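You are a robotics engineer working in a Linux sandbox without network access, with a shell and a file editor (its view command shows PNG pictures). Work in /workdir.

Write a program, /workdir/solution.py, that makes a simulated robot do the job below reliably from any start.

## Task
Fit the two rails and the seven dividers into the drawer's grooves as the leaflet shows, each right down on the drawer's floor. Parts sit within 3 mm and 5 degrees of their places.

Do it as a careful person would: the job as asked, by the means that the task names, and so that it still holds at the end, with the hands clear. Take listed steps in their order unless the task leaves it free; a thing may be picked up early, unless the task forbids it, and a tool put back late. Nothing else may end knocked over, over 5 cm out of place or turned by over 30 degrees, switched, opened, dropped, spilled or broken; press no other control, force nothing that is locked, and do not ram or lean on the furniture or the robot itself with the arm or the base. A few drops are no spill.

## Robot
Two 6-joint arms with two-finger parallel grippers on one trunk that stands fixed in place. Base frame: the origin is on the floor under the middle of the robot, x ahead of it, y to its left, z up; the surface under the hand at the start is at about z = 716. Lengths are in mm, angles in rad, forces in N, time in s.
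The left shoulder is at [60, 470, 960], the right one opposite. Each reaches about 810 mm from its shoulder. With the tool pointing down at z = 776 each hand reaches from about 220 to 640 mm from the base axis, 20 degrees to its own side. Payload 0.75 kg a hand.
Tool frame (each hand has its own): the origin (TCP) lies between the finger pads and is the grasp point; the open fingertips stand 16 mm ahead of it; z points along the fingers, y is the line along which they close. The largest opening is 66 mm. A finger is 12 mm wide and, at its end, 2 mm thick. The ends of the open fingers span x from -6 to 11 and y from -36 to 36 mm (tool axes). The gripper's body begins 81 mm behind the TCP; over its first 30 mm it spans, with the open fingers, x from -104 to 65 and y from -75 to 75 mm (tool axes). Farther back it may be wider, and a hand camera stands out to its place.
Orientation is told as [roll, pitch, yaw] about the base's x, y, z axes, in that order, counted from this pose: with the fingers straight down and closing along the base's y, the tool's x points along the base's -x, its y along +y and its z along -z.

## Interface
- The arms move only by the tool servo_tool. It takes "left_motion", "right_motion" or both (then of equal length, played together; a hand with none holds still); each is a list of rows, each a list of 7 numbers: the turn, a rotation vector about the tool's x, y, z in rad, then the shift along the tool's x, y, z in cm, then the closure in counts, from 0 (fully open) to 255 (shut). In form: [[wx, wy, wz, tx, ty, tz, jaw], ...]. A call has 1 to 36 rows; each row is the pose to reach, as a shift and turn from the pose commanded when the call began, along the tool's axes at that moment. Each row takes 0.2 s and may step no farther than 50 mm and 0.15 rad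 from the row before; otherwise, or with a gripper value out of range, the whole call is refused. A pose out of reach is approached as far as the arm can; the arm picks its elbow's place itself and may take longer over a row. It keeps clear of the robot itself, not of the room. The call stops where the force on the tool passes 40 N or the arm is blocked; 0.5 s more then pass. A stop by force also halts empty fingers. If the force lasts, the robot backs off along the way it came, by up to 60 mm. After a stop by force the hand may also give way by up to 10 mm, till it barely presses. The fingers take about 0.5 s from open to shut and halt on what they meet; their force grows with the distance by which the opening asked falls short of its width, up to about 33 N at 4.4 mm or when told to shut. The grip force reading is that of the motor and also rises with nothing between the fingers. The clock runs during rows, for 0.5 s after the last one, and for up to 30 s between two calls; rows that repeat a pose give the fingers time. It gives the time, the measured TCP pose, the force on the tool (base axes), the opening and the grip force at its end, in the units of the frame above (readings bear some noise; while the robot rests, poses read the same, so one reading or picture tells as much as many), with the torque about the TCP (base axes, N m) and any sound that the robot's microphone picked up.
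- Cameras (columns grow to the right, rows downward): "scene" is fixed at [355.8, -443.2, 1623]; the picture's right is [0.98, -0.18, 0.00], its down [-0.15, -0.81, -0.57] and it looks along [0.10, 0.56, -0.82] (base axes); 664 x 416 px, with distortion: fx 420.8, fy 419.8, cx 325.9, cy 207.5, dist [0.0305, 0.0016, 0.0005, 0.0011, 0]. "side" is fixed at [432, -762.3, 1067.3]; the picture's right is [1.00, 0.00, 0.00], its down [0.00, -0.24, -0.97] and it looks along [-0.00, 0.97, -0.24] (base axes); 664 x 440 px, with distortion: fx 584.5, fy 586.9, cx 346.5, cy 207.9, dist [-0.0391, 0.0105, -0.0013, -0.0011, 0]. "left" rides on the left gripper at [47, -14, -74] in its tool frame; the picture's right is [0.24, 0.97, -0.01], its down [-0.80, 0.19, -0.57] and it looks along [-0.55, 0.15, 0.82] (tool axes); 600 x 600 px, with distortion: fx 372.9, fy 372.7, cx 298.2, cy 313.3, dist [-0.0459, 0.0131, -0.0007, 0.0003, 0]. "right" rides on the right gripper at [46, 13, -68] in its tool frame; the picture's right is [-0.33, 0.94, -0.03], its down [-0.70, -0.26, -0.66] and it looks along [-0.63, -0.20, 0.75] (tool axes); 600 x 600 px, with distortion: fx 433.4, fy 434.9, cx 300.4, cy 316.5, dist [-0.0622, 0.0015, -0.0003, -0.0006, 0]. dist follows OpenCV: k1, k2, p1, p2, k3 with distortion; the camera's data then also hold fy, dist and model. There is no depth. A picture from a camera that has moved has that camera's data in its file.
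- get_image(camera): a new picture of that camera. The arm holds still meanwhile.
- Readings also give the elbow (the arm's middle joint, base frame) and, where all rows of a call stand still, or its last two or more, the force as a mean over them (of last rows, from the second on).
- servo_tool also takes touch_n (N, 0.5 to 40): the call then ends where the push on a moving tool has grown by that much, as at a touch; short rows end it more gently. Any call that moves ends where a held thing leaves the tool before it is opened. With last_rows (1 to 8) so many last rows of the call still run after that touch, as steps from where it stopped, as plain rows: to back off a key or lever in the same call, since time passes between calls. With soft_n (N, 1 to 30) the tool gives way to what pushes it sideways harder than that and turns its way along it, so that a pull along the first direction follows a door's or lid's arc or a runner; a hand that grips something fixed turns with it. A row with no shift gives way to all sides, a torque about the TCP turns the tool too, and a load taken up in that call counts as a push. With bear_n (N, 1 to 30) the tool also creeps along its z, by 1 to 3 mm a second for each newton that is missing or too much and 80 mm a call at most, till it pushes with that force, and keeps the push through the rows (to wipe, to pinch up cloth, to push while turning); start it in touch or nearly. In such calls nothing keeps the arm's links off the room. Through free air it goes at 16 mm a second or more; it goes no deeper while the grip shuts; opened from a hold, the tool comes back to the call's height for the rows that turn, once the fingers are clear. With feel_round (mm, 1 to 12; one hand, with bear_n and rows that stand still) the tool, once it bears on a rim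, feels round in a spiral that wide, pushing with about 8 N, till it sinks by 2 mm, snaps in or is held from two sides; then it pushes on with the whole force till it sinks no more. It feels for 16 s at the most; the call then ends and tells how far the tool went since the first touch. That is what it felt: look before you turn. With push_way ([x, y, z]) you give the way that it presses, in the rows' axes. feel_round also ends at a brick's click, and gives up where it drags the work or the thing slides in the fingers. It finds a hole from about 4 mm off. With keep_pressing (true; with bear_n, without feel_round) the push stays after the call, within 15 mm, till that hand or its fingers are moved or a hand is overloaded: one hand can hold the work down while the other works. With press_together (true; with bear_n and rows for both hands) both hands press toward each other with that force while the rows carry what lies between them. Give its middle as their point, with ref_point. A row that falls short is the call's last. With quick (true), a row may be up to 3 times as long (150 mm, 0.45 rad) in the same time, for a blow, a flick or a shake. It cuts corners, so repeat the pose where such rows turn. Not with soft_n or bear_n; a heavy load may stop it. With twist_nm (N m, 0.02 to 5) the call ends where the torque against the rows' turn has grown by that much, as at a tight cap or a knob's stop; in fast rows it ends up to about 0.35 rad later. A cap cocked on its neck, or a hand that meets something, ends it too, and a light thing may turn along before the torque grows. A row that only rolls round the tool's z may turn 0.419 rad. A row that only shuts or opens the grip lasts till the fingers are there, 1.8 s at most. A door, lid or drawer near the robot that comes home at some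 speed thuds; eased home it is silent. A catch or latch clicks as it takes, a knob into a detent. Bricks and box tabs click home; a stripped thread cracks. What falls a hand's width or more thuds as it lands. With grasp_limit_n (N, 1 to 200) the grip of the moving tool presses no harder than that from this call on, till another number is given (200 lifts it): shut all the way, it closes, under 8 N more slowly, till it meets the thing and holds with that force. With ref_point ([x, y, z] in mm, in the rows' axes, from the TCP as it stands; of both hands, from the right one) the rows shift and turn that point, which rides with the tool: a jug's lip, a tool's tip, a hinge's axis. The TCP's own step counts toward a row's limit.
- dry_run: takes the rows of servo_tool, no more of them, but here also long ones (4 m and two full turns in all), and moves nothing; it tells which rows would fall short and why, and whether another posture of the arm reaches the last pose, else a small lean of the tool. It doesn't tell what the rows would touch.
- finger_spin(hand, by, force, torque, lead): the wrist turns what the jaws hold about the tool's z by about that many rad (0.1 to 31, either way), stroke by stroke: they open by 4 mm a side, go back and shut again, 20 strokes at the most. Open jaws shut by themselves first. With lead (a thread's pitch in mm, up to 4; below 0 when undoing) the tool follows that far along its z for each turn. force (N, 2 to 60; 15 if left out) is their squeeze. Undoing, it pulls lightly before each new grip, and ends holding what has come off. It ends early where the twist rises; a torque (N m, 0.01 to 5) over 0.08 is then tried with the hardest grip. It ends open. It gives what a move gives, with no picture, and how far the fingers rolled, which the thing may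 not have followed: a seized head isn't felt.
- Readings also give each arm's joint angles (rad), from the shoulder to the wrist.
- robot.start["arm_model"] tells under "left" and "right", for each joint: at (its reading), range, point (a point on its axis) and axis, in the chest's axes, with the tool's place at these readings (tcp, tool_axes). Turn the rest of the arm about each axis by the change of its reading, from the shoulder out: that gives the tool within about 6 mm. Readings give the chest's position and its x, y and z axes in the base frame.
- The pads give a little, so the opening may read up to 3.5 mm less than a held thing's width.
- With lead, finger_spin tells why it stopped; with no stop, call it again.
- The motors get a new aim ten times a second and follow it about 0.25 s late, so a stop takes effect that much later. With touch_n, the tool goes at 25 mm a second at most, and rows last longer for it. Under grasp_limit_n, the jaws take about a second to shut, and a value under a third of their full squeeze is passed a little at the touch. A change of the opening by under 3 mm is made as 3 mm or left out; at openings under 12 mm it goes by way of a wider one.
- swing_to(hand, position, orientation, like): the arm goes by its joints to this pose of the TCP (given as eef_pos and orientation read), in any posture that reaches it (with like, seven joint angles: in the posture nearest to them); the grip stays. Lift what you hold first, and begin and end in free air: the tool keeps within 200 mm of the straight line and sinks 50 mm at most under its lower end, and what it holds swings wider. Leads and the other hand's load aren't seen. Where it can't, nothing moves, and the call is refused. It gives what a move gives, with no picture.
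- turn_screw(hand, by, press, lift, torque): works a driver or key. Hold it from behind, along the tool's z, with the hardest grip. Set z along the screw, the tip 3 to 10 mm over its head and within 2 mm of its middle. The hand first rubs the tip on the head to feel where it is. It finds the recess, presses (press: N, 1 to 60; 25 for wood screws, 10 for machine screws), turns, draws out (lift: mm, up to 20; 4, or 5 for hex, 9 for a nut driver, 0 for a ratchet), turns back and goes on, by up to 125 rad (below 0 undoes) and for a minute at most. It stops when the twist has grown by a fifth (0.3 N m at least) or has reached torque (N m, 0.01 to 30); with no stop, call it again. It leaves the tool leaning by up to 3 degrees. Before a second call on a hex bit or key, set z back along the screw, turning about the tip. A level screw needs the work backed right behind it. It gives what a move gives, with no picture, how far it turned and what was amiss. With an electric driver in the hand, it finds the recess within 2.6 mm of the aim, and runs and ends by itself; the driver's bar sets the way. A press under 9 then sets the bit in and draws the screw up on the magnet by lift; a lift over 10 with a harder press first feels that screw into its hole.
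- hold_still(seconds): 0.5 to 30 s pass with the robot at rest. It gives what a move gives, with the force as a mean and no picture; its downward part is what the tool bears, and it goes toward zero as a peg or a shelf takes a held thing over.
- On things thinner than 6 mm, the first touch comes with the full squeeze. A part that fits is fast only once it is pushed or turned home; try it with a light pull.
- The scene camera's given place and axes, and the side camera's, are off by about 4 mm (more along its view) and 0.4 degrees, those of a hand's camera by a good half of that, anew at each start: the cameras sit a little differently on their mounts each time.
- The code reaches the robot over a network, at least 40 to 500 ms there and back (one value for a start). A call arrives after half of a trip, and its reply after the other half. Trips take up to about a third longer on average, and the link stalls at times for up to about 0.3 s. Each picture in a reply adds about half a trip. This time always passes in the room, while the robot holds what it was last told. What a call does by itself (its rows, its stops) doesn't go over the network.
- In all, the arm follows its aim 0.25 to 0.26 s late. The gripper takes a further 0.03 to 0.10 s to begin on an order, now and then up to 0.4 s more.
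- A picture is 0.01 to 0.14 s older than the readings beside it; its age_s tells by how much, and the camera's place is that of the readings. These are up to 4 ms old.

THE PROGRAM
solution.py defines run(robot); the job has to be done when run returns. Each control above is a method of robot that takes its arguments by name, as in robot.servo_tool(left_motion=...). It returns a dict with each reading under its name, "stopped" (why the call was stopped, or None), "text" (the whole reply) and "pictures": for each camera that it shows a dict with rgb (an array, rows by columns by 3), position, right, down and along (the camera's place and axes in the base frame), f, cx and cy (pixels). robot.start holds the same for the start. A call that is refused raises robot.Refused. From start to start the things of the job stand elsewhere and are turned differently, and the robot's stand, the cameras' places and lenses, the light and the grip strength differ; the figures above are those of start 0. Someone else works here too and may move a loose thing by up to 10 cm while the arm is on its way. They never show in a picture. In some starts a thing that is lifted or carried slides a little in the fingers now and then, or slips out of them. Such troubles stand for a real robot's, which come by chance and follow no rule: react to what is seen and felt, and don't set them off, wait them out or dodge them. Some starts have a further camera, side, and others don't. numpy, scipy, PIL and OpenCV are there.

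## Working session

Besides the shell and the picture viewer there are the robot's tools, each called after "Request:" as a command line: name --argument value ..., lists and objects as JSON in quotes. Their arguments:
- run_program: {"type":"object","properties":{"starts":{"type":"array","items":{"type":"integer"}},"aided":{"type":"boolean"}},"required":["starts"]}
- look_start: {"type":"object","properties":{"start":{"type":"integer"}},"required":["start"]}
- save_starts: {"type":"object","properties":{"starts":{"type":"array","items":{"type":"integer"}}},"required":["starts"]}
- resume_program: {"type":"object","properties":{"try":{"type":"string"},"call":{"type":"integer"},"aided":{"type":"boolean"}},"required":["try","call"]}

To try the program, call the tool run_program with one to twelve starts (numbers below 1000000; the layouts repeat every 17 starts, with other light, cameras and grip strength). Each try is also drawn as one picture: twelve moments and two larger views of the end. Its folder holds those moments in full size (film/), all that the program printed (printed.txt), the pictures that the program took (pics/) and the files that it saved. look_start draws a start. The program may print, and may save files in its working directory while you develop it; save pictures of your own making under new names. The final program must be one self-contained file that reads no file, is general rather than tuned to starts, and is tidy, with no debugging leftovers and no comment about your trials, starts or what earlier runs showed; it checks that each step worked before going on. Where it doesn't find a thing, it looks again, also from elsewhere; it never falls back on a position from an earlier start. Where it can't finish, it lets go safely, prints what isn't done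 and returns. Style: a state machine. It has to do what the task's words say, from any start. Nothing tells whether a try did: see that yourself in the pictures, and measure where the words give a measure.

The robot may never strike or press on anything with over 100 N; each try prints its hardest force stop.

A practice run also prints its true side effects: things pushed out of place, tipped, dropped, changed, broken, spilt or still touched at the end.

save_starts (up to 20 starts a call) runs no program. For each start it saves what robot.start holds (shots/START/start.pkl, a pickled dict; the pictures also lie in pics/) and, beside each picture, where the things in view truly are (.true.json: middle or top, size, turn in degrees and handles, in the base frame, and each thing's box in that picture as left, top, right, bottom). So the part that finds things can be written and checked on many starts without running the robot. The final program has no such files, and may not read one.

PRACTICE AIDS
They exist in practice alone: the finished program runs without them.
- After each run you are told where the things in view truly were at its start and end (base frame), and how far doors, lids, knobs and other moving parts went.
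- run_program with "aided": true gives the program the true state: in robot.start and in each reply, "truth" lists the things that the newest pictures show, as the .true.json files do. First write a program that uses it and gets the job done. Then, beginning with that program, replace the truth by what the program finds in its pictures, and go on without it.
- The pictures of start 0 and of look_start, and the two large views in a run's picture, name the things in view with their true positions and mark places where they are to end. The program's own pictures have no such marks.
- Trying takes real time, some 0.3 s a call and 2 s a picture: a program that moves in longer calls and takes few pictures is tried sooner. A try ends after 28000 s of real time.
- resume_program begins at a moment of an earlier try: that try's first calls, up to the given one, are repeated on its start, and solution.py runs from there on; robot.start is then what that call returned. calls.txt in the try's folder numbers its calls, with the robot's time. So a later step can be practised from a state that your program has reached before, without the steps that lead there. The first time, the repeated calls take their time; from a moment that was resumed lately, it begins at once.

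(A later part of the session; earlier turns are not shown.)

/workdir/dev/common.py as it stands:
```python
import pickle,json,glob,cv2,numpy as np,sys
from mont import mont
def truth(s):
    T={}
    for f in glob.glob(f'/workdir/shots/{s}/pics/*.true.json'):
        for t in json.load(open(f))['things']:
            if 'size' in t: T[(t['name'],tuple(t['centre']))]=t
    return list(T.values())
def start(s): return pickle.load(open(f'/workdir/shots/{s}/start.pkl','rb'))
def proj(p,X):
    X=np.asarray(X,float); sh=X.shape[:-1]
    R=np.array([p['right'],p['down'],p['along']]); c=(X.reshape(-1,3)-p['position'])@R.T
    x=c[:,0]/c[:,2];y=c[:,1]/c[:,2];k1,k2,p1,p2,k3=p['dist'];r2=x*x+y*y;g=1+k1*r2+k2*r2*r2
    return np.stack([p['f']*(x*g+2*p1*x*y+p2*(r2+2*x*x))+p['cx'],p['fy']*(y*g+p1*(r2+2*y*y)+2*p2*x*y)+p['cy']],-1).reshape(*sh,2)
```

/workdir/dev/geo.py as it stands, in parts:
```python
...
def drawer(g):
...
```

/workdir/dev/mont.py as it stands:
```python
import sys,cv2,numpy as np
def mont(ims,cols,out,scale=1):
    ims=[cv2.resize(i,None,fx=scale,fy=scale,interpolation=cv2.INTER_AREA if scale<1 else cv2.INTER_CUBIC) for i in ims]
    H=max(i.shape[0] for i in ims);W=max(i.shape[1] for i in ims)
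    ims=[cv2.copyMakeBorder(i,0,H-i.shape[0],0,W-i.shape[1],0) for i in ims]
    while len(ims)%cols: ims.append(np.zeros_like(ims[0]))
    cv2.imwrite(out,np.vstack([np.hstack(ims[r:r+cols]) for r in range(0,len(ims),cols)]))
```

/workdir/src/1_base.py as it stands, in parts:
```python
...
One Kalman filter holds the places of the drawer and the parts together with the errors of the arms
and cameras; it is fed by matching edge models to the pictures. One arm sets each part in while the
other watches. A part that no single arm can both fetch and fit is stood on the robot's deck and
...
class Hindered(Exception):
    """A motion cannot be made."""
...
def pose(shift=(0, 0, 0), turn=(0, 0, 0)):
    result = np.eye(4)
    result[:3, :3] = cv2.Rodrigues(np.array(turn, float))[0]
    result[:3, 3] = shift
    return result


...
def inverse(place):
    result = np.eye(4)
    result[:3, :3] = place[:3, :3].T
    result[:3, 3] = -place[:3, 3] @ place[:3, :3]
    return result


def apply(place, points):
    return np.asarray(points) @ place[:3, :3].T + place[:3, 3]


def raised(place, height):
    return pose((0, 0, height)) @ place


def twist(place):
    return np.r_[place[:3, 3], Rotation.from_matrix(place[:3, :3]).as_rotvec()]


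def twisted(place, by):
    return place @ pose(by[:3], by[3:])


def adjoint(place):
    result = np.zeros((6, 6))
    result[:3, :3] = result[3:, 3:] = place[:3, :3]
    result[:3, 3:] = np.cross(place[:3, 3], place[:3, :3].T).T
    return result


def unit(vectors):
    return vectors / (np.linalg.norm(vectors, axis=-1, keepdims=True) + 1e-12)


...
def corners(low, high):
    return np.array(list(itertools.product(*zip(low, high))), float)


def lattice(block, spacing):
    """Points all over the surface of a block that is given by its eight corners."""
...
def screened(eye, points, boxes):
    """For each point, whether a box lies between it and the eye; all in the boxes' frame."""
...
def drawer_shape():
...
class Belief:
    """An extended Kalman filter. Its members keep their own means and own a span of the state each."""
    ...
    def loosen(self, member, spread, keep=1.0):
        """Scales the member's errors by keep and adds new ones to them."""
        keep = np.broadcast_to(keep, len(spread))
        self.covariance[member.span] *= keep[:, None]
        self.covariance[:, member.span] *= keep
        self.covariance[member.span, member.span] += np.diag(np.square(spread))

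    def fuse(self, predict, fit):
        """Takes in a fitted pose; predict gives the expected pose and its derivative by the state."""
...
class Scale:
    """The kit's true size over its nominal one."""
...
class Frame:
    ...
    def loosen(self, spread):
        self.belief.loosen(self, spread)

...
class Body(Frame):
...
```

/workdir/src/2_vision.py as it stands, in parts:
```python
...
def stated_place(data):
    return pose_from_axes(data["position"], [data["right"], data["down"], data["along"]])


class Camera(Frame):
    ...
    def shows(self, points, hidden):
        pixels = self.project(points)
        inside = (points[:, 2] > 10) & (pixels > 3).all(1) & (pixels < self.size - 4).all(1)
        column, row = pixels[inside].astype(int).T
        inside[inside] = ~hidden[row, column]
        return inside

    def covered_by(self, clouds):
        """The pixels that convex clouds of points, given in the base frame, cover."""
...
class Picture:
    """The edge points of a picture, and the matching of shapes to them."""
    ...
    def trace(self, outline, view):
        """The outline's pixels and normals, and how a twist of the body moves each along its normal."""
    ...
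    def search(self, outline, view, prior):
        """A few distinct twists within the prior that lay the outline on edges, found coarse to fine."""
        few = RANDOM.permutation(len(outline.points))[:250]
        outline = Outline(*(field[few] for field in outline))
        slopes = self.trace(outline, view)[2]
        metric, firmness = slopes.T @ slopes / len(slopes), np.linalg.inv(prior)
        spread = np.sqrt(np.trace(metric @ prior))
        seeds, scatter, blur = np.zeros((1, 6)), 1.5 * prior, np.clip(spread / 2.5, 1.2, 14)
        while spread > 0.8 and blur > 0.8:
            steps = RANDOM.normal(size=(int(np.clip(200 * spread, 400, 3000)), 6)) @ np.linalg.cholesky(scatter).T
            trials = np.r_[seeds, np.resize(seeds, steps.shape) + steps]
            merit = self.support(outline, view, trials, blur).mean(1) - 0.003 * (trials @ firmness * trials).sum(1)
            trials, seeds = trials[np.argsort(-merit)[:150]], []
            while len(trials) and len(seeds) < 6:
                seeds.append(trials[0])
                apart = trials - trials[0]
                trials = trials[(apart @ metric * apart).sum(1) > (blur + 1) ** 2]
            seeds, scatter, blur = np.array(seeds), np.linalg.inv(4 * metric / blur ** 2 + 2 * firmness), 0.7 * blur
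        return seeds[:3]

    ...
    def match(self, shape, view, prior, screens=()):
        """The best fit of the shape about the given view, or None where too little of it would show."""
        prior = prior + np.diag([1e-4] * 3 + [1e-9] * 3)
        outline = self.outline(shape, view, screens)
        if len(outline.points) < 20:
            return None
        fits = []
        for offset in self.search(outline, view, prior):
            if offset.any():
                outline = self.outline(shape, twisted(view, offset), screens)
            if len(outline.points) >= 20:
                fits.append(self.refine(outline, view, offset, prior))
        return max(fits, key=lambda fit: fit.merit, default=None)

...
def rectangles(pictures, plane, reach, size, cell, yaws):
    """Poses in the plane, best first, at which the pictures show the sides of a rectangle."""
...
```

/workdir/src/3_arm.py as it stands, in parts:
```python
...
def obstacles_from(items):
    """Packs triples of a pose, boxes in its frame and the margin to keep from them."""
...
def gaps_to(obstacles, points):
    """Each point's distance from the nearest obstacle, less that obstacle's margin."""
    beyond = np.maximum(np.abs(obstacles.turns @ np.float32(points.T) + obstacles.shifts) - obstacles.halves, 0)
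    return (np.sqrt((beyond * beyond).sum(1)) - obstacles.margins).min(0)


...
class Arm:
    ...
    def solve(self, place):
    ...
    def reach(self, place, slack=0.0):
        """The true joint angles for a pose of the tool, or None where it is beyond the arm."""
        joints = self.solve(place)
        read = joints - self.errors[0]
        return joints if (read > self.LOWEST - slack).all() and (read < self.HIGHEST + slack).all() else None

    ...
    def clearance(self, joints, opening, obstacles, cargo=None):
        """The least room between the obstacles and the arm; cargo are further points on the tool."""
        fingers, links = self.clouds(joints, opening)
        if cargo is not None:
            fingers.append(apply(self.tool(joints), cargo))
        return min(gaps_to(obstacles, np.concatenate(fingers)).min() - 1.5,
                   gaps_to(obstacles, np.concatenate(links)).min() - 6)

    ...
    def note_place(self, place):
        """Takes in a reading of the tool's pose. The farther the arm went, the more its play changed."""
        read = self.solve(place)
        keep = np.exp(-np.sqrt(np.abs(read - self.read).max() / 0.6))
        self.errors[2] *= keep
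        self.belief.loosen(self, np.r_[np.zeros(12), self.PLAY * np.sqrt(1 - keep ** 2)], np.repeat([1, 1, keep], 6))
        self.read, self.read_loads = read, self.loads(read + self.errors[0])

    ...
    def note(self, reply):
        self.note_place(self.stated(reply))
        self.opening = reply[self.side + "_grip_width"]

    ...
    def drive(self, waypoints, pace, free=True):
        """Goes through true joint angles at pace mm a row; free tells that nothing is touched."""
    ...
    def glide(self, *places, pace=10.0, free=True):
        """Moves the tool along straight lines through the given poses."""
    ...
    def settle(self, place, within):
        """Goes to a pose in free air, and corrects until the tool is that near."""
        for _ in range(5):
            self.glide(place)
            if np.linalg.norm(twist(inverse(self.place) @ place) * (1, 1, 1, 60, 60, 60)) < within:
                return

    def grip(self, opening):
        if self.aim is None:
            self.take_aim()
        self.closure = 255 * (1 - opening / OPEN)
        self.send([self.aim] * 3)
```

```bash
cd /workdir && cat > src/4_world.py <<'E'
# ------------------------------------------------------------------------------------------ world

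class Slot:
    """A place that the leaflet gives to a part."""

    def __init__(self, world, kind, lane, groove):
        self.world, self.kind, self.lane, self.groove, self.part = world, kind, lane, groove, None

    def __str__(self):
        return f"rail {self.lane + 1}" if self.kind == "rail" else f"{self.kind} divider in groove {self.groove}"

    def mouths(self):
        """Where the bottoms of its two grooves end at the top, in the drawer's frame."""
        scale = self.world.scale.value
        if self.kind == "rail":
            return scale * np.array([(RAIL_X[self.lane], side * HALF_LENGTH, WALL_TOP) for side in (-1, 1)])
        rails = {slot.lane: slot.part.local for slot in self.world.slots if slot.kind == "rail"}
        y, result = PITCH * (3 - self.groove), []
        for side, lane in ((-1, self.lane - 1), (1, self.lane)):
            if lane in rails:
                result.append(rails[lane][:3, 3] + scale * np.array([-side * RAIL_CORE, y, HEIGHT / 2]))
            else:
                result.append(scale * np.array([side * HALF_WIDTH, y, WALL_TOP]))
        return np.array(result)

    @property
    def place(self):
        a, b = self.mouths()
        middle = (*(a + b)[:2] / 2, (FLOOR + HEIGHT / 2) * self.world.scale.value)
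        return self.world.drawer.place @ pose(middle, (0, 0, np.arctan2(b[1] - a[1], b[0] - a[0])))


class World:
    """What is known of the robot and the things, and how pictures add to it."""

    SEEN = {"drawer": 0.3, "rail": 0.25, "long": 0.35, "medium": 0.35, "short": 0.35}

    def __init__(self, robot):
        self.robot, self.belief = robot, Belief()
        self.scale = Scale(self.belief)
        self.arms = [Arm(robot, side, self.belief) for side in ("left", "right")]
        self.fixed_cameras = [Camera(self.belief, name, robot.start["pictures"][name])
                              for name in ("scene", "side") if name in robot.start["pictures"]]
        self.drawer = Body(self.belief, "drawer", drawer_shape())
        self.parts = [Body(self.belief, kind, SHAPES[kind]) for kind, _, _ in LEAFLET]
        self.slots = [Slot(self, *step) for step in LEAFLET]

    def other(self, arm):
        return self.arms[arm is self.arms[0]]

    def size(self, kind):
        return self.scale.value * np.array(SIZES[kind])

    def bodies(self, but=None):
        return [body for body in (self.drawer, *self.parts) if body.known and body is not but]

    def loose_parts(self):
        return [part for part in self.parts if all(slot.part is not part for slot in self.slots)]

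    def obstacles(self, but=None, more=()):
        """The things, the room and the robot's fixed parts; more are further poses with boxes."""
        items = [(body.place, body.shape.bulk * self.scale.value, 0) for body in self.bodies(but)]
        items += [(place, boxes, 10) for place, boxes in more]
        deck, mast = [(-240, -610, 700), (DECK_FRONT, 610, DECK_TOP)], [(-250, -50, 800), (-150, 50, 1800)]
        bases = [(arm.shoulder - (100, 100, 130), arm.shoulder + (100, 100, -75)) for arm in self.arms]
        items.append((pose(), [deck, mast, *bases], 1))
        if self.drawer.known:
            table, riser = [(-900, -1200, -300), (900, 1200, -BOARD[2])], [(172, -245, -15), (380, 245, 60)]
            leaflet = self.drawer.place @ pose((176, 0, 57), (0, -0.94, 0))
            items += [(self.drawer.place, [table, riser], 0), (leaflet, [[(0, -240, -80), (335, 240, 0)]], 12)]
        else:
            items.append((pose(), [[(DECK_FRONT, -900, 0), (1200, 900, 880)], [(500, -900, 0), (1200, 900, 1100)]], 0))
        return obstacles_from(items)

    def view(self, eye, place):
        result = inverse(eye) @ place
        result[:3, 3] /= self.scale.value
        return result

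    def screens(self, eye, but=None):
        return [(self.view(eye, body.place), body.shape.solids) for body in self.bodies(but)]

    def look(self, camera):
        data = self.robot.get_image(camera=camera.name)["pictures"][camera.name]
        if camera.parent:
            camera.parent.note_place(stated_place(data) @ inverse(camera.mount))
        clouds = []
        for arm in self.arms:
            fingers, links = arm.clouds(arm.joints, arm.opening)
            clouds += fingers if arm is camera.parent else fingers + links
        return Picture(camera, data["rgb"], camera.covered_by(clouds))

    def predict(self, camera, body):
        """The body's expected view, and the derivative of its twist by the state."""
        view = self.view(camera.place, body.place)
        slope = adjoint(inverse(body.place)) @ (body.slope() - camera.slope())
        slope[:3] /= self.scale.value
        slope[:3, self.scale.span.start] = inverse(view)[:3, 3]
        return view, slope

    def match(self, picture, body):
        view, slope = self.predict(picture.camera, body)
        return picture.match(body.shape, view, slope @ self.belief.covariance @ slope.T,
                             self.screens(picture.camera.place, body))

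    def locate(self, picture, body):
        """Measures a body in the newest picture: True if it is there, False if not, None if out of sight."""
        fit = self.match(picture, body)
        if fit is None:
            return None
        view, slope = self.predict(picture.camera, body); d = twist(inverse(view) @ fit.view)  #dbg
        log('  see', picture.camera.name, body.kind, 'n', fit.count, 'sup', fit.support, 'chi', (fit.support - fit.merit) / .003, d * (1, 1, 1, 1e3, 1e3, 1e3))  #dbg
        spy(self, picture, body, fit)  #dbg
        if fit.merit < self.SEEN[body.kind]:
            return False
        self.belief.fuse(lambda: self.predict(picture.camera, body), fit)
        picture.place = picture.camera.place
        rec('see', cam=picture.camera.name, kind=body.kind, view=self.view(picture.place, body.place), place=body.place, eye=picture.place, scale=self.scale.value, parent=type(body.parent).__name__, others=[(b.kind, self.view(picture.place, b.place)) for b in self.bodies(body)], arms=[(a.joints, a.opening, a.camera.local) for a in self.arms], sup=fit.support, n=fit.count)  #dbg
        return True

    def find_drawer(self, picture):
        """Searches a whole picture for the drawer's rim, and takes the place where all of it fits best."""
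        def trial(place):
            self.drawer.put(None, place, (10, 10, 9, 3e-4, 3e-4, 0.04))
            fit = self.match(picture, self.drawer)
            return fit.merit if fit and fit.count > 300 else 0

        plane = pose((460, 0, TABLE_ABOUT + BOARD[2] + WALL_TOP))
        rims = rectangles([picture], plane, 380, (2 * HALF_WIDTH + WALL, 2 * HALF_LENGTH + WALL), 5,
                          np.arange(-0.7, 0.7, 0.03))
        trial(max((raised(rim, -WALL_TOP) for rim in itertools.islice(rims, 6)), key=trial, default=plane))
        self.drawer.known = bool(self.locate(picture, self.drawer))
        return self.drawer.known

    def weigh(self, pictures, kind, place):
        """Shifts a supposed part on its support till it fits the pictures best: evidence, support and pose."""
        sights = []
        for picture in pictures:
            view = self.view(picture.place, place)
            outline = picture.outline(SHAPES[kind], view, self.screens(picture.place), 4.0)
            if len(outline.points) > 5:
                sights.append((picture, outline, view))
        if len(sights) < 2:
            return 0, 0, place
        best, length = np.zeros(6), sum(outline.step.sum() for _, outline, _ in sights)
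        for blur in (3.0, 2.0, 1.4):
            trials = best + RANDOM.normal(size=(150, 6)) * (4, 1.5, 0, 0, 0, 3 / SIZES[kind][0]) * blur ** 2 / 9
            shown = sum(picture.support(outline, view, trials, blur) @ outline.step for picture, outline, view in sights)
            best = trials[shown.argmax()]
        return shown.max() - 0.25 * length, shown.max() / length, twisted(place, best)

    def find_standing(self, pictures, parts, ground, reach):
        """Searches the pictures for these parts, standing on the plane ground."""
        scale, finds = self.scale.value, []
        for kind in sorted({part.kind for part in parts}):
            length, thickness, height = self.size(kind)
            cell, step = (2.5, 0.015) if kind == "rail" else (1.5, 0.04)
            tops = rectangles(pictures, raised(ground, height), reach, (length, thickness), cell, np.arange(0, np.pi, step))
            for top in itertools.islice(tops, 18):
                finds.append((*self.weigh(pictures, kind, raised(top, -height / 2)), kind))
        for evidence, support, place, kind in sorted(finds, key=lambda find: -find[0]):
            part = next((part for part in parts if part.kind == kind and not part.known), None)
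            half = self.size(kind) / 2 * (0.9, 0.9, 0.5)
            free = gaps_to(self.obstacles(), apply(place, lattice(corners(-half, half), 4))).min() > 0
            if support > .33 and (free or part): log('  cand', kind, evidence, support, place[:3, 3], twist(place)[5], 'free' if free else '', 'TAKEN' if part and free and support > self.SEEN[kind] else '')  #dbg
            if part and free and support > self.SEEN[kind]:
                self.rest(part, place, (1.5, 1, 0.2, 0.003, 0.001, 2 / SIZES[kind][0]))

    def rest(self, part, place, spread):
        part.put(self.drawer, inverse(self.drawer.place) @ place, spread)
        part.known = True


E
cat > src/5_plan.py <<'E'
# --------------------------------------------------------------------------------------- planning

Leg = namedtuple("Leg", "cost arm part grasp source_turn target target_turn gap")
Option = namedtuple("Option", "cost turn gap")

DOWN = pose(turn=(0, np.pi, 0))
JAW_ROOM = 11.0                 # how much wider than a part the jaws open among the others
HAND_OVER_COST = 1.5
STAGES = [pose((80, y, DECK_TOP), (0, 0, np.pi / 2)) for y in (-160, -80, 0, 80, 160)]


def lift_for(kind):
    """How far above its place a part is clear of what stands around."""
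    return 105.0 if kind == "rail" else 72.0


class Planner:
    """Chooses grasps, routes and viewpoints."""

    def __init__(self, world):
        self.world, self.stage_options = world, {}

    def grasps(self, kind):
        """Costs and tool poses on a part: by its faces, from above, leaning along it."""
        length, _, height = self.world.size(kind)
        offsets = (-24, -14, 20, 30) if kind == "rail" else np.linspace(-1, 1, 5) * (length / 2 - 14)
        result = []
        for lean, offset, depth in itertools.product(np.arange(-0.45, 1.25, 0.15), offsets, (27, 20)):
            tool = pose((offset, 0, height / 2 - depth), (0, -lean, 0)) @ DOWN @ pose(-Arm.FINGERTIP)
            middle = offset - depth / 2 * np.tan(lean)
            if abs(middle) < length / 2 - 12:
                result.append((1.5 * lean ** 2 + 3 * (middle / length) ** 2 + 0.03 * (27 - depth), tool))
        return result

    def option(self, arm, kind, place, grasp, obstacles, gaps):
        """The best way round to have a part in this grasp at a place, or the least of gaps above it."""
        best = Option(np.inf, None, 0)
        opening = self.world.size(kind)[1] + JAW_ROOM
        for turn in HALF_TURNS:
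            tool = place @ turn @ grasp
            above = arm.reach(raised(tool, lift_for(kind)))
            if above is None or arm.clearance(above, OPEN, obstacles) < 5:
                continue
            for gap in gaps:
                joints = arm.reach(raised(tool, gap))
                room = -1 if joints is None else arm.clearance(joints, opening, obstacles)
                if room > 0:
                    limits = np.minimum(np.minimum(joints, above) - Arm.LOWEST, Arm.HIGHEST - np.maximum(joints, above))
                    cost = 0.5 * np.exp(-limits / 0.15).sum() + 0.8 * np.exp(-room / 2.5) + 0.15 * np.sqrt(gap)
                    best = min(best, Option(cost, turn, gap), key=lambda option: option.cost)
                    break
        return best

    def options(self, kind, place, obstacles, gaps=(0,)):
        grasps = self.grasps(kind)
        return {arm: [self.option(arm, kind, place, grasp, obstacles, gaps) for _, grasp in grasps]
                for arm in self.world.arms}

    def best_leg(self, part, takes, target, gives):
        legs = [Leg(cost + take.cost + give.cost, arm, part, grasp, take.turn, target, give.turn, give.gap)
                for arm in self.world.arms
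                for (cost, grasp), take, give in zip(self.grasps(part.kind), takes[arm], gives[arm])]
        return min(legs, key=lambda leg: leg.cost)

    def next_leg(self, slot, parts):
        """The first leg of the best way of one of the parts into the slot, straight or by the deck."""
        world, kind = self.world, slot.kind
        fits = self.options(kind, slot.place, world.obstacles(), (0, 8, 16, 24, 32))
        takes = {part: self.options(kind, part.place, world.obstacles(part)) for part in parts}
        legs = [self.best_leg(part, takes[part], None, fits) for part in parts]
        if min(leg.cost for leg in legs) > HAND_OVER_COST:
            for number, stage in enumerate(STAGES):
                stage = raised(stage, world.size(kind)[2] / 2)
                if (kind, number) not in self.stage_options:
                    self.stage_options[kind, number] = self.options(kind, stage, world.obstacles())
                there = self.stage_options[kind, number]
                onward = self.best_leg(parts[0], there, None, fits).cost + HAND_OVER_COST
                firsts = [self.best_leg(part, takes[part], stage, there) for part in parts]
                legs += [leg._replace(cost=leg.cost + onward) for leg in firsts]
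        best = min(legs, key=lambda leg: leg.cost)
        return best if np.isfinite(best.cost) else None

    def route(self, arm, goal):
        """Joint angles to go through that keep the arm and its load clear of everything, or None."""
        world, other, start = self.world, self.world.other(arm), arm.joints
        obstacles, cargo = world.obstacles(arm.held, other.boxes(other.joints)), None
        if arm.held:
            half = world.size(arm.held.kind) / 2
            cargo = apply(arm.held.local, lattice(corners(-half, half), 12))

        def room(joints):
            return arm.clearance(joints, arm.opening, obstacles, cargo)

        def clear(a, b):
            for joints in np.linspace(b, a, int(np.abs(b - a) @ (24, 24, 16, 8, 8, 6)) + 1, endpoint=False):
                spot = arm.tool(joints)[:3, 3]
                if room(joints) < min(20, *(least - 2 + 0.2 * np.linalg.norm(spot - end) for end, least in ends)):
                    return False
            return True

        if room(goal) < min(15, arm.clearance(goal, arm.opening, world.obstacles(arm.held), cargo)):
            return None
        ends = [(arm.tool(joints)[:3, 3], room(joints)) for joints in (start, goal)]
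        if clear(start, goal):
            return [goal]
        for attempt in range(80):
            detours = (0, -0.1 * (attempt % 4 + 1), 0, 0, 0, 0) + RANDOM.normal(size=(2, 6)) * 0.02 * (attempt // 4)
            first, second = np.clip((start, goal) + detours, Arm.LOWEST, Arm.HIGHEST)
            if clear(start, first) and clear(goal, second) and clear(first, second):
                return [first, second, goal]
        return None

    def viewpoint(self, arm, points, distances, liking, more=(), weights=None):
        """Joint angles from which the arm's camera sees the points well, and which of them it sees.

        liking rates joint angles with the camera's pose; more are further poses with boxes in the way.
        """
        world, camera, target = self.world, arm.camera, np.average(points, 0, weights)
        hidden = camera.covered_by(arm.clouds(arm.joints, OPEN)[0])
        screens = [(inverse(body.place), body.shape.bulk * world.scale.value) for body in world.bodies()
                   if body.parent not in world.arms] + [(inverse(place), boxes) for place, boxes in more]
        bearing = pose(turn=(0, 0, np.arctan2(*(target - arm.shoulder)[1::-1])))
        choices = [arm.joints]
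        for _ in range(3000):
            sideways, outward, roll, right, down = RANDOM.uniform((-.6, -1.2, -1.8, -.25, -.6), (.6, .4, 1.8, .25, .1))
            tool = bearing @ pose(turn=(sideways, outward, 0)) @ pose(turn=(0, 0, roll)) @ DOWN
            spot = unit(np.array([right, down, 1])) * RANDOM.uniform(*distances)
            joints = arm.reach(pose(target - apply(tool @ camera.local, spot)) @ tool, slack=-0.05)
            choices += [] if joints is None else [joints]
            if len(choices) > 400:
                break
        rated = []
        for joints in choices:
            eye = arm.tool(joints) @ camera.local
            shown = camera.shows(apply(inverse(eye), points), hidden)
            for back, boxes in screens:
                shown[shown] = ~screened(apply(back, eye[:3, 3]), apply(back, points[shown]), boxes)
            rated.append((np.average(shown, weights=weights) + liking(joints, eye), joints, shown))
        obstacles = world.obstacles(more=more)
        doubt = np.sqrt(np.trace((lambda slope: slope @ world.belief.covariance @ slope.T)(
            (adjoint(inverse(arm.place)) @ arm.slope())[:3])))
        for rating, joints, shown in sorted(rated, key=lambda entry: -entry[0]):
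            if arm.clearance(joints, OPEN, obstacles) > 22 + 1.5 * doubt:
                log('  viewpoint', arm.side, rating, shown.mean(), joints, 'doubt', doubt)  #dbg
                return joints, shown
        raise Hindered(f"the {arm.side} camera has no clear viewpoint")


E
cat > src/6_job.py <<'E'
# -------------------------------------------------------------------------------------------- job

class Job:
    """The state machine. Each state is a method that does one step, checks it and returns the next."""

    def __init__(self, robot):
        self.world = World(robot)
        self.planner = Planner(self.world)
        self.slot = self.leg = None
        self.visits = Counter()

    def run(self):
        state = self.find_drawer
        while state:
            log('STATE', state.__name__, self.slot)  #dbg
            self.visits[state, self.slot] += 1
            if self.visits[state, self.slot] > 6 and state != self.finish:
                state = self.finish
            try:
                state = state()
            except Dropped:
                log('DROPPED')  #dbg
                self.leg.arm.held = None
                state = self.finish
            except Hindered as reason:
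                print(reason)
                log('HINDERED', reason)  #dbg
                state = None if state == self.finish else self.finish

    # helpers

    def travel(self, arm, joints):
        if joints is None:
            raise Hindered(f"the {arm.side} arm does not reach")
        route = self.planner.route(arm, joints)
        if route is None:
            self.park(self.world.other(arm))
            route = self.planner.route(arm, joints)
        if route is None:
            raise Hindered(f"the {arm.side} arm has no clear route")
        if np.abs(joints - arm.joints).max() > 0.003:
            arm.drive(route, 30 if arm.held else 40)

    def park(self, arm):
        route = self.planner.route(arm, arm.solve(pose((290, 0.72 * arm.shoulder[1], 1000)) @ DOWN))
        if route:
            arm.drive(route, 40)

    def regard(self, part, arms):
        """Measures the drawer, the fitted rails and the part with these arms' cameras; whether it showed."""
        world, seen = self.world, False
        marks = [slot.part for slot in world.slots if slot.kind == "rail" and slot.part not in (None, part)]
        for arm in arms:
            picture = world.look(arm.camera)
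            for body in (world.drawer, *marks):
                world.locate(picture, body)
            seen = world.locate(picture, part) or seen
        return seen

    @property
    def seat(self):
        return self.slot.place @ self.leg.target_turn

    def rims(self):
        """The heights of the slot's two mouths above the drawer's floor, in the order of the part's x."""
        mouths = apply(inverse(self.seat) @ self.world.drawer.place, self.slot.mouths())
        return mouths[np.argsort(mouths[:, 0]), 2] + self.world.size(self.slot.kind)[2] / 2

    def feet(self, place):
        """How far the two lower corners of a part at this place are from where they belong."""
        length, _, height = self.world.size(self.slot.kind)
        ends = np.array([(-length, 0, -height), (length, 0, -height)]) / 2
        return apply(inverse(self.seat) @ place, ends) - ends

    def stance(self, heights, shift=0.0):
        """The pose of a part over its slot that has its lower corners at these heights."""
        length, _, height = self.world.size(self.slot.kind)
        slant = np.arcsin((heights[0] - heights[1]) / length)
        return self.seat @ pose((shift, 0, np.mean(heights) - height / 2), (0, slant, 0)) @ pose((0, 0, height / 2))

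    def holding(self, place):
        """The tool's pose that has the held part at this place."""
        return place @ inverse(self.leg.part.local)

    def watch_held(self, slide):
        """Measures the held part with both cameras, allowing for that many mm of sliding in the fingers."""
        arm, part = self.leg.arm, self.leg.part
        part.loosen(np.array([1, 0.03, 1, 0.002, 0.02, 0.001]) * slide)
        seen = self.regard(part, (self.world.other(arm), arm))
        log(' feet', self.feet(part.place).ravel(), 'rims', self.rims(), 'in hand', twist(self.leg.grasp @ part.local) * (1, 1, 1, 1e3, 1e3, 1e3), seen)  #dbg
        return seen

    # states

    def find_drawer(self):
        world = self.world
        if any(world.find_drawer(world.look(camera))
               for camera in (world.fixed_cameras[0], *(arm.camera for arm in world.arms))):
            return self.calibrate
        for arm in world.arms:
            self.park(arm)
        return self.find_drawer

    def calibrate(self):
        """Each hand looks at the drawer from many sides, which tells the errors of its arm and camera."""
        world = self.world
        for arm in world.arms:
            world.locate(world.look(arm.camera), world.drawer)
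        for arm in world.arms:
            self.park(world.other(arm))
            visited, sightings = [arm.joints], 0

            def novelty(joints, _):
                return 0.6 * np.linalg.norm((visited - joints) * (2, 1.5, 1, 1, 1, 0.6), axis=1).min()

            while sightings < 8 and len(visited) < sightings + 6:
                top = np.array([HALF_WIDTH, HALF_LENGTH, WALL_TOP + 3])
                rim = apply(world.drawer.place, lattice(corners(top * (-1, -1, 1), top), 60))
                self.travel(arm, self.planner.viewpoint(arm, rim, (200, 380), novelty)[0])
                visited.append(arm.joints)
                sightings += bool(world.locate(world.look(arm.camera), world.drawer))
            log('CAL', arm.side, arm.errors[:2].ravel() * 1e3, twist(inverse(arm.camera.mount) @ arm.camera.local) * (1, 1, 1, 1e3, 1e3, 1e3), 'drawer', twist(world.drawer.place), 'scale', world.scale.value * 100)  #dbg
            if sightings < 5:
                return self.find_drawer
        return self.plan

    def plan(self):
        world = self.world
        self.slot = next((slot for slot in world.slots if not slot.part), None)
        if not self.slot:
            return self.finish
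        parts = [part for part in world.loose_parts() if part.kind == self.slot.kind and part.known]
        if not parts:
            return self.survey
        on_deck = [part for part in parts if part.place[2, 3] > DECK_TOP]
        self.leg = self.planner.next_leg(self.slot, on_deck or parts)
        if self.leg: log('LEG', self.slot, self.leg.arm.side, self.leg.cost, 'grasp', twist(self.leg.grasp @ pose(Arm.FINGERTIP) @ DOWN), 'from', self.leg.part.place[:3, 3], 'to', 'slot' if self.leg.target is None else self.leg.target[:3, 3], 'gap', self.leg.gap)  #dbg
        return self.approach if self.leg else self.survey

    def survey(self):
        """Looks over the end of the board where parts of the wanted kind stand."""
        world, rails = self.world, self.slot.kind == "rail"
        parts = [part for part in world.loose_parts() if (part.kind == "rail") == rails]
        ground = world.drawer.place @ pose((0, 300 if rails else -300, 0))
        arm = min(world.arms, key=lambda arm: np.linalg.norm(arm.shoulder - ground[:3, 3]))
        for part in parts:
            part.known = False
        zone = apply(ground, lattice(corners((-150, -120, HEIGHT), (150, 120, HEIGHT)), 30))
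        crowd = [(ground, np.array([[(-200, -180, 0), (200, 180, HEIGHT - 1)]]))]
        pictures, wanted = [], np.ones(len(zone))

        def liking(_, eye):
            apart = min((np.linalg.norm(eye[:3, 3] - picture.place[:3, 3]) for picture in pictures), default=0)
            return 0.6 * unit(eye[:3, 3] - ground[:3, 3])[2] + min(apart, 100) / 300

        for _ in range(5):
            joints, shown = self.planner.viewpoint(arm, zone, (200, 310), liking, crowd, wanted)
            self.travel(arm, joints)
            pictures.append(world.look(arm.camera))
            world.locate(pictures[-1], world.drawer)
            wanted[shown] *= 0.4
        world.find_standing(pictures, parts, ground, 260)
        return self.plan

    def approach(self):
        """Brings the open hand over the part and finds it there anew."""
        arm, part, leg = self.leg.arm, self.leg.part, self.leg
        self.travel(arm, arm.reach(raised(part.place @ leg.source_turn @ leg.grasp, lift_for(part.kind)), 0.1))
        part.loosen((1.5, 1.5, 0, 0, 0, 2 / SIZES[part.kind][0]))
        return self.pick if self.regard(part, [arm]) else self.survey

    def pick(self):
        arm, part, leg = self.leg.arm, self.leg.part, self.leg
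        thickness = self.world.size(part.kind)[1]

        def grasp(height=0):
            return raised(part.place @ leg.source_turn @ leg.grasp, height)

        arm.grip(thickness + JAW_ROOM)
        arm.settle(grasp(34), 1.5)
        if not self.regard(part, [arm]):
            log('UNSEEN before pick')  #dbg
            pass
        arm.settle(grasp(), 1.0)
        self.regard(part, [arm])
        log(' grasp miss', twist(inverse(grasp()) @ arm.place) * (1, 1, 1, 1e3, 1e3, 1e3))  #dbg
        arm.grip(0)
        log(' width', arm.opening)  #dbg
        if not thickness - 4 < arm.opening < thickness + 2:
            arm.grip(thickness + JAW_ROOM)
            arm.glide(grasp(lift_for(part.kind)))
            arm.grip(OPEN)
            return self.survey
        # The jaws centre the part between them and leave it as it stood within their plane.
        shift = twist(leg.grasp @ inverse(arm.place) @ part.place @ leg.source_turn) * (1, 0, 1, 0, 1, 0)
        part.put(arm, twisted(inverse(leg.grasp), shift), (0.7, 0.4, 0.7, 0.015, 0.01, 0.01))
        arm.held = part
        arm.glide(raised(arm.place, lift_for(part.kind)))
        return self.carry if leg.target is None else self.set_down

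    def set_down(self):
        """Stands the part on the robot's deck for the next grasp."""
        arm, part, target = self.leg.arm, self.leg.part, self.leg.target @ self.leg.target_turn
        self.travel(arm, arm.reach(self.holding(raised(target, 40)), 0.1))
        part.loosen((2, 0, 2, 0, 0.04, 0))
        self.regard(part, [arm])
        log(' in hand', twist(self.leg.grasp @ part.local) * (1, 1, 1, 1e3, 1e3, 1e3))  #dbg
        arm.settle(self.holding(raised(target, 6)), 1.0)
        arm.glide(self.holding(raised(target, -3)), pace=3, free=False)
        log(' set down', twist(inverse(target) @ part.place) * (1, 1, 1, 1e3, 1e3, 1e3))  #dbg
        part.put(None, twisted(target, twist(inverse(target) @ part.place) * (1, 1, 0, 0, 0, 1)),
                 (1.5, 1.5, 0.7, 0.003, 0.001, 0.02))
        self.let_go()
        self.regard(part, [arm])
        return self.plan

    def let_go(self):
        arm, part = self.leg.arm, self.leg.part
        arm.held = None
        arm.grip(self.world.size(part.kind)[1] + JAW_ROOM)
        arm.glide(raised(arm.place, 65))
        arm.grip(OPEN)

    def carry(self):
        """Takes the part over its slot and brings the other hand's camera to watch."""
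        world, arm, part = self.world, self.leg.arm, self.leg.part
        watcher, (length, _, height) = world.other(arm), world.size(part.kind)
        self.travel(arm, arm.reach(self.holding(raised(self.seat, lift_for(part.kind))), 0.1))
        entry = self.stance(self.rims())
        faces = apply(entry, lattice(corners((-length / 2, 0, 4 - height / 2), (length / 2, 0, height / 2)), 25))
        sweep = [item for place in (entry, raised(self.seat, self.leg.gap), part.place)
                 for item in arm.boxes(arm.solve(self.holding(place)))[1:]]

        def liking(joints, eye):
            offset = apply(inverse(entry), eye[:3, 3])
            _, facing, steep = np.abs(unit(offset))
            staying = 0.12 * (np.abs(joints - watcher.joints).max() < 0.003)
            return 0.6 * min(facing, 0.75) + min(steep, 0.55) - np.linalg.norm(offset) / 700 + staying

        self.travel(watcher, self.planner.viewpoint(watcher, faces, (190, 400), liking, sweep)[0])
        self.watch_held(3)
        return self.align

    def entry_heights(self):
        """Heights of the part's lower corners: over the slot, one end in, both in; and the end that leads."""
        rims = self.rims()
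        lead = int(rims[1] > rims[0] + 3)
        stagger = max(abs(rims[1] - rims[0]), 8)
        over = rims + 3 + stagger * (np.arange(2) != lead)
        return over, over - stagger, np.full(2, rims.min() - 9), lead

    def align(self):
        """Brings the part's leading corner just over its groove."""
        arm, part = self.leg.arm, self.leg.part
        over, _, _, lead = self.entry_heights()
        away = 0.5 * (1 - 2 * lead)
        arm.glide(self.holding(self.stance(over + 5, away)))
        for _ in range(3):
            arm.settle(self.holding(self.stance(over, away)), 0.6)
            self.watch_held(0.3)
            if np.abs(self.feet(part.place) - self.feet(self.stance(over, away)))[lead, :2].max() < 0.8:
                break
        return self.enter

    def enter(self):
        """Lowers one end into its groove, then the other."""
        arm, part = self.leg.arm, self.leg.part
        over, one_in, both_in, lead = self.entry_heights()
        toward = 0.3 * (2 * lead - 1)
        arm.glide(self.holding(self.stance(one_in)), pace=3, free=False)
        self.watch_held(0.5)
        if self.feet(part.place)[lead, 2] < self.rims()[lead] - 2.5:
            if np.abs(self.feet(part.place) - self.feet(self.stance(one_in, toward)))[1 - lead, :2].max() > 0.6:
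                arm.settle(self.holding(self.stance(one_in, toward)), 0.8)
                log(' settled', self.feet(part.place).ravel())  #dbg
            arm.glide(self.holding(self.stance(both_in, 2 * toward)), pace=3, free=False)
            self.watch_held(0.5)
            if (self.feet(part.place)[:, 2] < self.rims() - 3.5).all():
                return self.lower
        log('MISSED')  #dbg
        arm.glide(raised(arm.place, (over - self.feet(part.place)[:, 2]).max()), pace=5, free=False)
        return self.align

    def lower(self):
        arm, part, gap = self.leg.arm, self.leg.part, self.leg.gap
        for push in (3, 10, 20):
            arm.glide(self.holding(raised(self.seat, gap or -push)), pace=5, free=False)
            self.watch_held(0.5)
            if self.feet(part.place)[:, 2].max() < (gap + 4 if gap else 1.2):
                break
        arm.glide(arm.place, free=False)
        self.world.rest(part, self.seat, (0.7, 0.2, 2 + gap / 2, 0.005, 2 / SIZES[part.kind][0], 0.3 / SIZES[part.kind][0]))
        self.let_go()
        return self.check

    def check(self):
        arm, part = self.leg.arm, self.leg.part
        seen = self.regard(part, (self.world.other(arm), arm))
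        log('SEATED', self.slot, self.feet(part.place).ravel(), seen)  #dbg
        self.slot.part = part
        return self.plan

    def finish(self):
        for arm in self.world.arms:
            self.park(arm)
        missing = [str(slot) for slot in self.world.slots if not slot.part]
        print("Not done: " + ", ".join(missing) if missing else "All parts are fitted.")


def run(robot):
    Job(robot).run()
E
./build; cat > dev/t3.py <<'E'
from common import *
import sol,time
from sol import *
class Fake:
    def __init__(s,st): s.start=st
    def get_image(s,camera): return s.start
ims=[]
for s in range(20):
    t=time.time(); w=World(Fake(start(s))); p=w.look(w.fixed_cameras[0]); ok=w.find_drawer(p)
    b=[t for t in truth(s) if 'board' in t['name']][0]
    r=[w.locate(w.look(a.camera),w.drawer) for a in w.arms]
    print(s,ok,r,w.drawer.place[:3,3]-b['centre'],round(np.degrees(twist(w.drawer.place)[5])-b['yaw']-90,1),round(w.scale.value/(b['size'][0]/866),3),round(time.time()-t,1),[' '.join(l.split()[6:11:2]) for l in sol._LOG]); sol._LOG.clear()
E
./py dev/t3.py
```

```text
1484 solution.py
0 True [True, True] [ 2.91 -1.09 -0.72] -0.2 0.996 4.0 ['1207 0.53 0.91', '2693 0.62 2.71', '685 0.62 1.52']
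1 True [True, True] [ 2.9   2.5  -0.58] 0.3 1.001 4.1 ['2042 0.58 0.85', '2851 0.61 2.35', '945 0.73 1.52']
2 True [True, True] [13.36  4.94 -9.85] -0.4 1.02 3.5 ['1902 0.59 0.63', '2745 0.65 4.12', '179 0.85 4.45']
3 True [True, True] [-1.29  2.9  -2.06] 0.5 0.999 3.3 ['833 0.49 1.22', '3051 0.56 1.15', '420 0.71 0.80']
4 True [True, True] [ 5.8  -0.87 -3.59] -0.3 1.001 3.4 ['856 0.58 1.75', '3138 0.70 2.58', '435 0.59 4.99']
5 True [True, True] [-1.88  1.38 -4.29] 0.0 0.999 4.7 ['1854 0.52 1.35', '3412 0.63 6.53', '747 0.62 0.53']
6 True [True, True] [ -2.75  -6.25 -12.26] 0.1 1.016 4.0 ['2007 0.53 1.66', '2794 0.59 2.28', '390 0.53 14.64']
7 True [True, True] [ 2.78 -3.47 -4.88] 0.3 1.005 2.4 ['1453 0.57 0.33', '3210 0.61 3.77', '208 0.78 1.32']
8 True [True, True] [-0.45 -0.07 -0.66] 0.4 0.993 3.2 ['760 0.42 0.55', '2293 0.56 1.74', '756 0.62 6.06']
9 False [False, True] [-39.77 200.85  -0.88] -4.6 1.038 2.8 ['774 0.30 16.77', '1104 0.32 15.91', '24 0.37 0.57']
10 True [True, True] [-5.13 -6.59 -1.27] 0.5 1.0 3.3 ['1393 0.57 2.85', '3110 0.59 2.15', '564 0.79 4.69']
11 True [True, False] [  60.1  -291.94   -2.55] 0.7 1.003 3.9 ['1291 0.33 2.92', '1001 0.38 3.78', '2778 0.17 9.09']
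12 True [True, False] [  62.8  -277.53   -9.8 ] 0.4 1.027 3.6 ['1643 0.33 2.11', '900 0.51 8.72', '2656 0.22 6.01']
13 True [True, True] [ 5.99 -1.54 -4.41] -0.7 1.007 2.8 ['2107 0.36 5.17', '2014 0.61 5.55', '216 0.88 2.71']
14 True [True, True] [-2.2  -0.06 -2.78] -0.3 0.997 2.8 ['1212 0.56 1.91', '2594 0.57 0.77', '235 0.91 3.42']
15 True [True, True] [ 5.03  0.93 -5.97] 0.1 1.005 4.0 ['2197 0.46 3.31', '1942 0.65 1.62', '532 0.69 3.37']
16 True [True, True] [-3.   -2.69  1.91] 0.1 0.994 3.8 ['1886 0.59 1.14', '3085 0.60 2.25', '606 0.75 5.30']
17 True [True, True] [-3.02 -3.58  0.18] 0.4 0.989 3.8 ['1249 0.52 0.95', '3007 0.56 2.17', '877 0.66 0.61']
18 True [True, True] [1.38 2.34 2.89] 0.4 1.0 3.3 ['778 0.49 2.67', '2694 0.61 2.69', '1475 0.68 1.18']
19 True [True, True] [-3.77 -0.75  2.87] -0.0 0.997 4.4 ['2352 0.44 1.51', '2924 0.57 5.68', '768 0.66 6.44']
```

```bash
cd /workdir && cat > dev/ed.py <<'E'
import glob
def sub(a,b):
    hits=[f for f in glob.glob('/workdir/src/*.py') if a in open(f).read()]
    assert len(hits)==1 and open(hits[0]).read().count(a)==1,(hits,a)
    s=open(hits[0]).read(); open(hits[0],'w').write(s.replace(a,b))
def between(a,z,b):
    "replace from a up to (not including) z"
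    hits=[f for f in glob.glob('/workdir/src/*.py') if a in open(f).read()]
    assert len(hits)==1 and open(hits[0]).read().count(a)==1,(hits,a)
    s=open(hits[0]).read(); i=s.index(a); j=s.index(z,i+len(a)); open(hits[0],'w').write(s[:i]+b+s[j:])
E
./py - <<'E'
from ed import *
between('    def find_drawer(self, picture):','    def weigh(','''    def find_drawer(self):
        """Searches every camera's picture for the drawer's rim, and takes the place where most of it fits."""
        def evidence(find):
            self.drawer.put(None, raised(find[1], -WALL_TOP), (25, 25, 9, 3e-4, 3e-4, 0.06))
            fit = self.match(find[0], self.drawer)
            return fit.count * (fit.merit - self.SEEN["drawer"]) if fit else -np.inf

        plane, rim = pose((460, 0, TABLE_ABOUT + BOARD[2] + WALL_TOP)), (2 * HALF_WIDTH + WALL, 2 * HALF_LENGTH + WALL)
        pictures = [self.look(camera) for camera in (self.fixed_cameras[0], *(arm.camera for arm in self.arms))]
        finds = [(picture, place) for picture in pictures
                 for place in itertools.islice(rectangles([picture], plane, 380, rim, 5, np.arange(-0.7, 0.7, 0.03)), 4)]
        best = max(finds, key=evidence, default=None)
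        self.drawer.known = bool(best and evidence(best) > 60 and self.locate(best[0], self.drawer))
        for picture in pictures:
            if self.drawer.known and picture is not best[0]:
                self.locate(picture, self.drawer)
        return self.drawer.known

''')
sub('"drawer": 0.3,','"drawer": 0.41,')
between('        if any(world.find_drawer(world','            return self.calibrate','        if world.find_drawer():\n')
sub('''        for arm in world.arms:
            world.locate(world.look(arm.camera), world.drawer)
        for arm in world.arms:
            self.park(world.other''','''        for arm in world.arms:
            self.park(world.other''')
sub('''        if len(outline.points) < 20:
            return None
''','''        slopes = self.trace(outline, view)[2]
        if len(slopes) < 20 or len(slopes) < 15 * np.sqrt((slopes @ prior * slopes).sum(1).mean()):
            return None
''')
sub('or None where too little of it would show."""','or None where too little would show to be sure."""')
E
./build; wc -l src/*; sed -i 's/p=w.look(w.fixed_cameras\[0\]); ok=w.find_drawer(p)/ok=w.find_drawer()/; s/^    r=\[w.locate.*/    r=""/' dev/t3.py; ./py dev/t3.py
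```

```text
1486 solution.py
  307 src/1_base.py
  241 src/2_vision.py
  271 src/3_arm.py
  177 src/4_world.py
  148 src/5_plan.py
  308 src/6_job.py
 1452 total
0 True  [ 2.78 -2.45 -0.14] -0.3 0.995 11.8 ['2700 0.63 2.29', '1205 0.53 2.12', '682 0.62 1.18']
1 True  [1.67 2.41 0.2 ] 0.3 1.001 12.5 ['2861 0.61 1.29', '2038 0.59 1.83', '945 0.73 1.65']
2 True  [ 8.22  2.35 -5.2 ] -0.4 1.016 11.9 ['2843 0.65 0.40', '1891 0.58 4.99']
3 True  [-2.43  1.48 -4.18] 0.5 1.0 9.9 ['3077 0.57 0.94', '838 0.49 1.52']
4 True  [ 8.34 -3.51 -6.66] -1.3 0.996 10.1 ['3120 0.70 2.46', '851 0.60 1.44', '441 0.71 3.40']
5 True  [-6.04  0.12 -1.8 ] -0.0 0.995 11.9 ['3410 0.63 2.81', '1844 0.52 3.66', '745 0.62 1.70']
6 True  [ 2.01 -0.01  1.25] 0.3 1.0 8.4 ['2790 0.58 2.42', '2011 0.53 5.61']
7 True  [ 3.12 -2.31 -4.28] 0.4 1.005 8.4 ['3202 0.61 2.45', '1451 0.56 2.34']
8 True  [-3.57 -1.62 -2.4 ] 0.2 0.993 9.5 ['2299 0.56 0.89', '767 0.42 2.04', '754 0.62 4.67']
9 True  [ 0.76  4.68 -4.15] 0.1 1.021 7.6 ['2566 0.58 1.09', '630 0.41 3.23']
10 True  [-1.51 -2.85 -2.9 ] 0.5 1.002 8.3 ['3087 0.59 2.47', '1396 0.56 2.20', '569 0.80 4.57']
11 True  [-5.26 -0.93 -2.41] 0.6 0.988 7.7 ['3342 0.60 2.22', '712 0.66 2.42', '696 0.60 0.48']
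12 True  [ 2.61  3.6  -4.26] 0.2 1.006 7.7 ['3349 0.59 1.28', '753 0.66 3.39', '832 0.74 2.43']
13 True  [12.42 -1.5  -4.07] 0.3 1.002 6.7 ['2016 0.61 1.67', '2109 0.36 3.33']
14 True  [-2.42  1.62  0.37] -0.3 0.993 6.8 ['2594 0.57 0.99', '1223 0.56 0.58']
15 True  [ 2.29 -0.38 -4.01] 0.1 1.001 7.3 ['1944 0.61 2.79', '2197 0.46 2.71', '533 0.70 2.49']
16 True  [ 2.52 -2.04 -0.99] -0.2 0.995 7.9 ['3099 0.60 4.53', '1884 0.59 1.83', '603 0.76 4.24']
17 True  [-2.85 -1.58  1.22] 0.3 0.994 8.0 ['3004 0.56 1.73', '1251 0.52 1.48', '877 0.66 0.20']
18 True  [2.03 1.   1.93] 0.5 1.001 6.8 ['2662 0.61 1.31', '758 0.49 3.04', '1482 0.68 1.11']
19 True  [2.89 1.25 0.82] -0.2 0.994 7.7 ['2918 0.59 0.72', '2359 0.43 6.49', '782 0.69 4.98']
```

```bash
cd /workdir && cat > dev/t4.py <<'E'
from common import *
from sol import *
class Fake:
    def __init__(s,st): s.start=st
cal=pickle.load(open('dev/cal.pkl','rb')); w=World(Fake(start(9))); L=pickle.load(open('runs/004_start9/log.pkl','rb')); ims=[]
for a in w.arms: c=cal[9,a.side]; a.errors[0]=c['off']; a.errors[1]=c['g']; a.camera.local=c['X']
for k in(10,12,13,9,6,3):
    tag,cam,r,rd=L[k]
    for a in w.arms: a.note(rd)
    A=[a for a in w.arms if a.side==cam][0]; im=(255*(r['pictures'][cam]['rgb'][:,:,::-1]/255)**.45).astype(np.uint8).copy()
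    for a in w.arms:
        f,l=a.clouds(a.joints,a.opening); m=A.camera.covered_by(f if a is A else f+l)
        cv2.drawContours(im,cv2.findContours(m.astype(np.uint8),cv2.RETR_LIST,1)[0],-1,(0,255,0) if a is A else (0,0,255))
    ims.append(im)
mont(ims,3,'view/a.png',.85)
E
./py dev/t4.py
```

```text
(no output)
```

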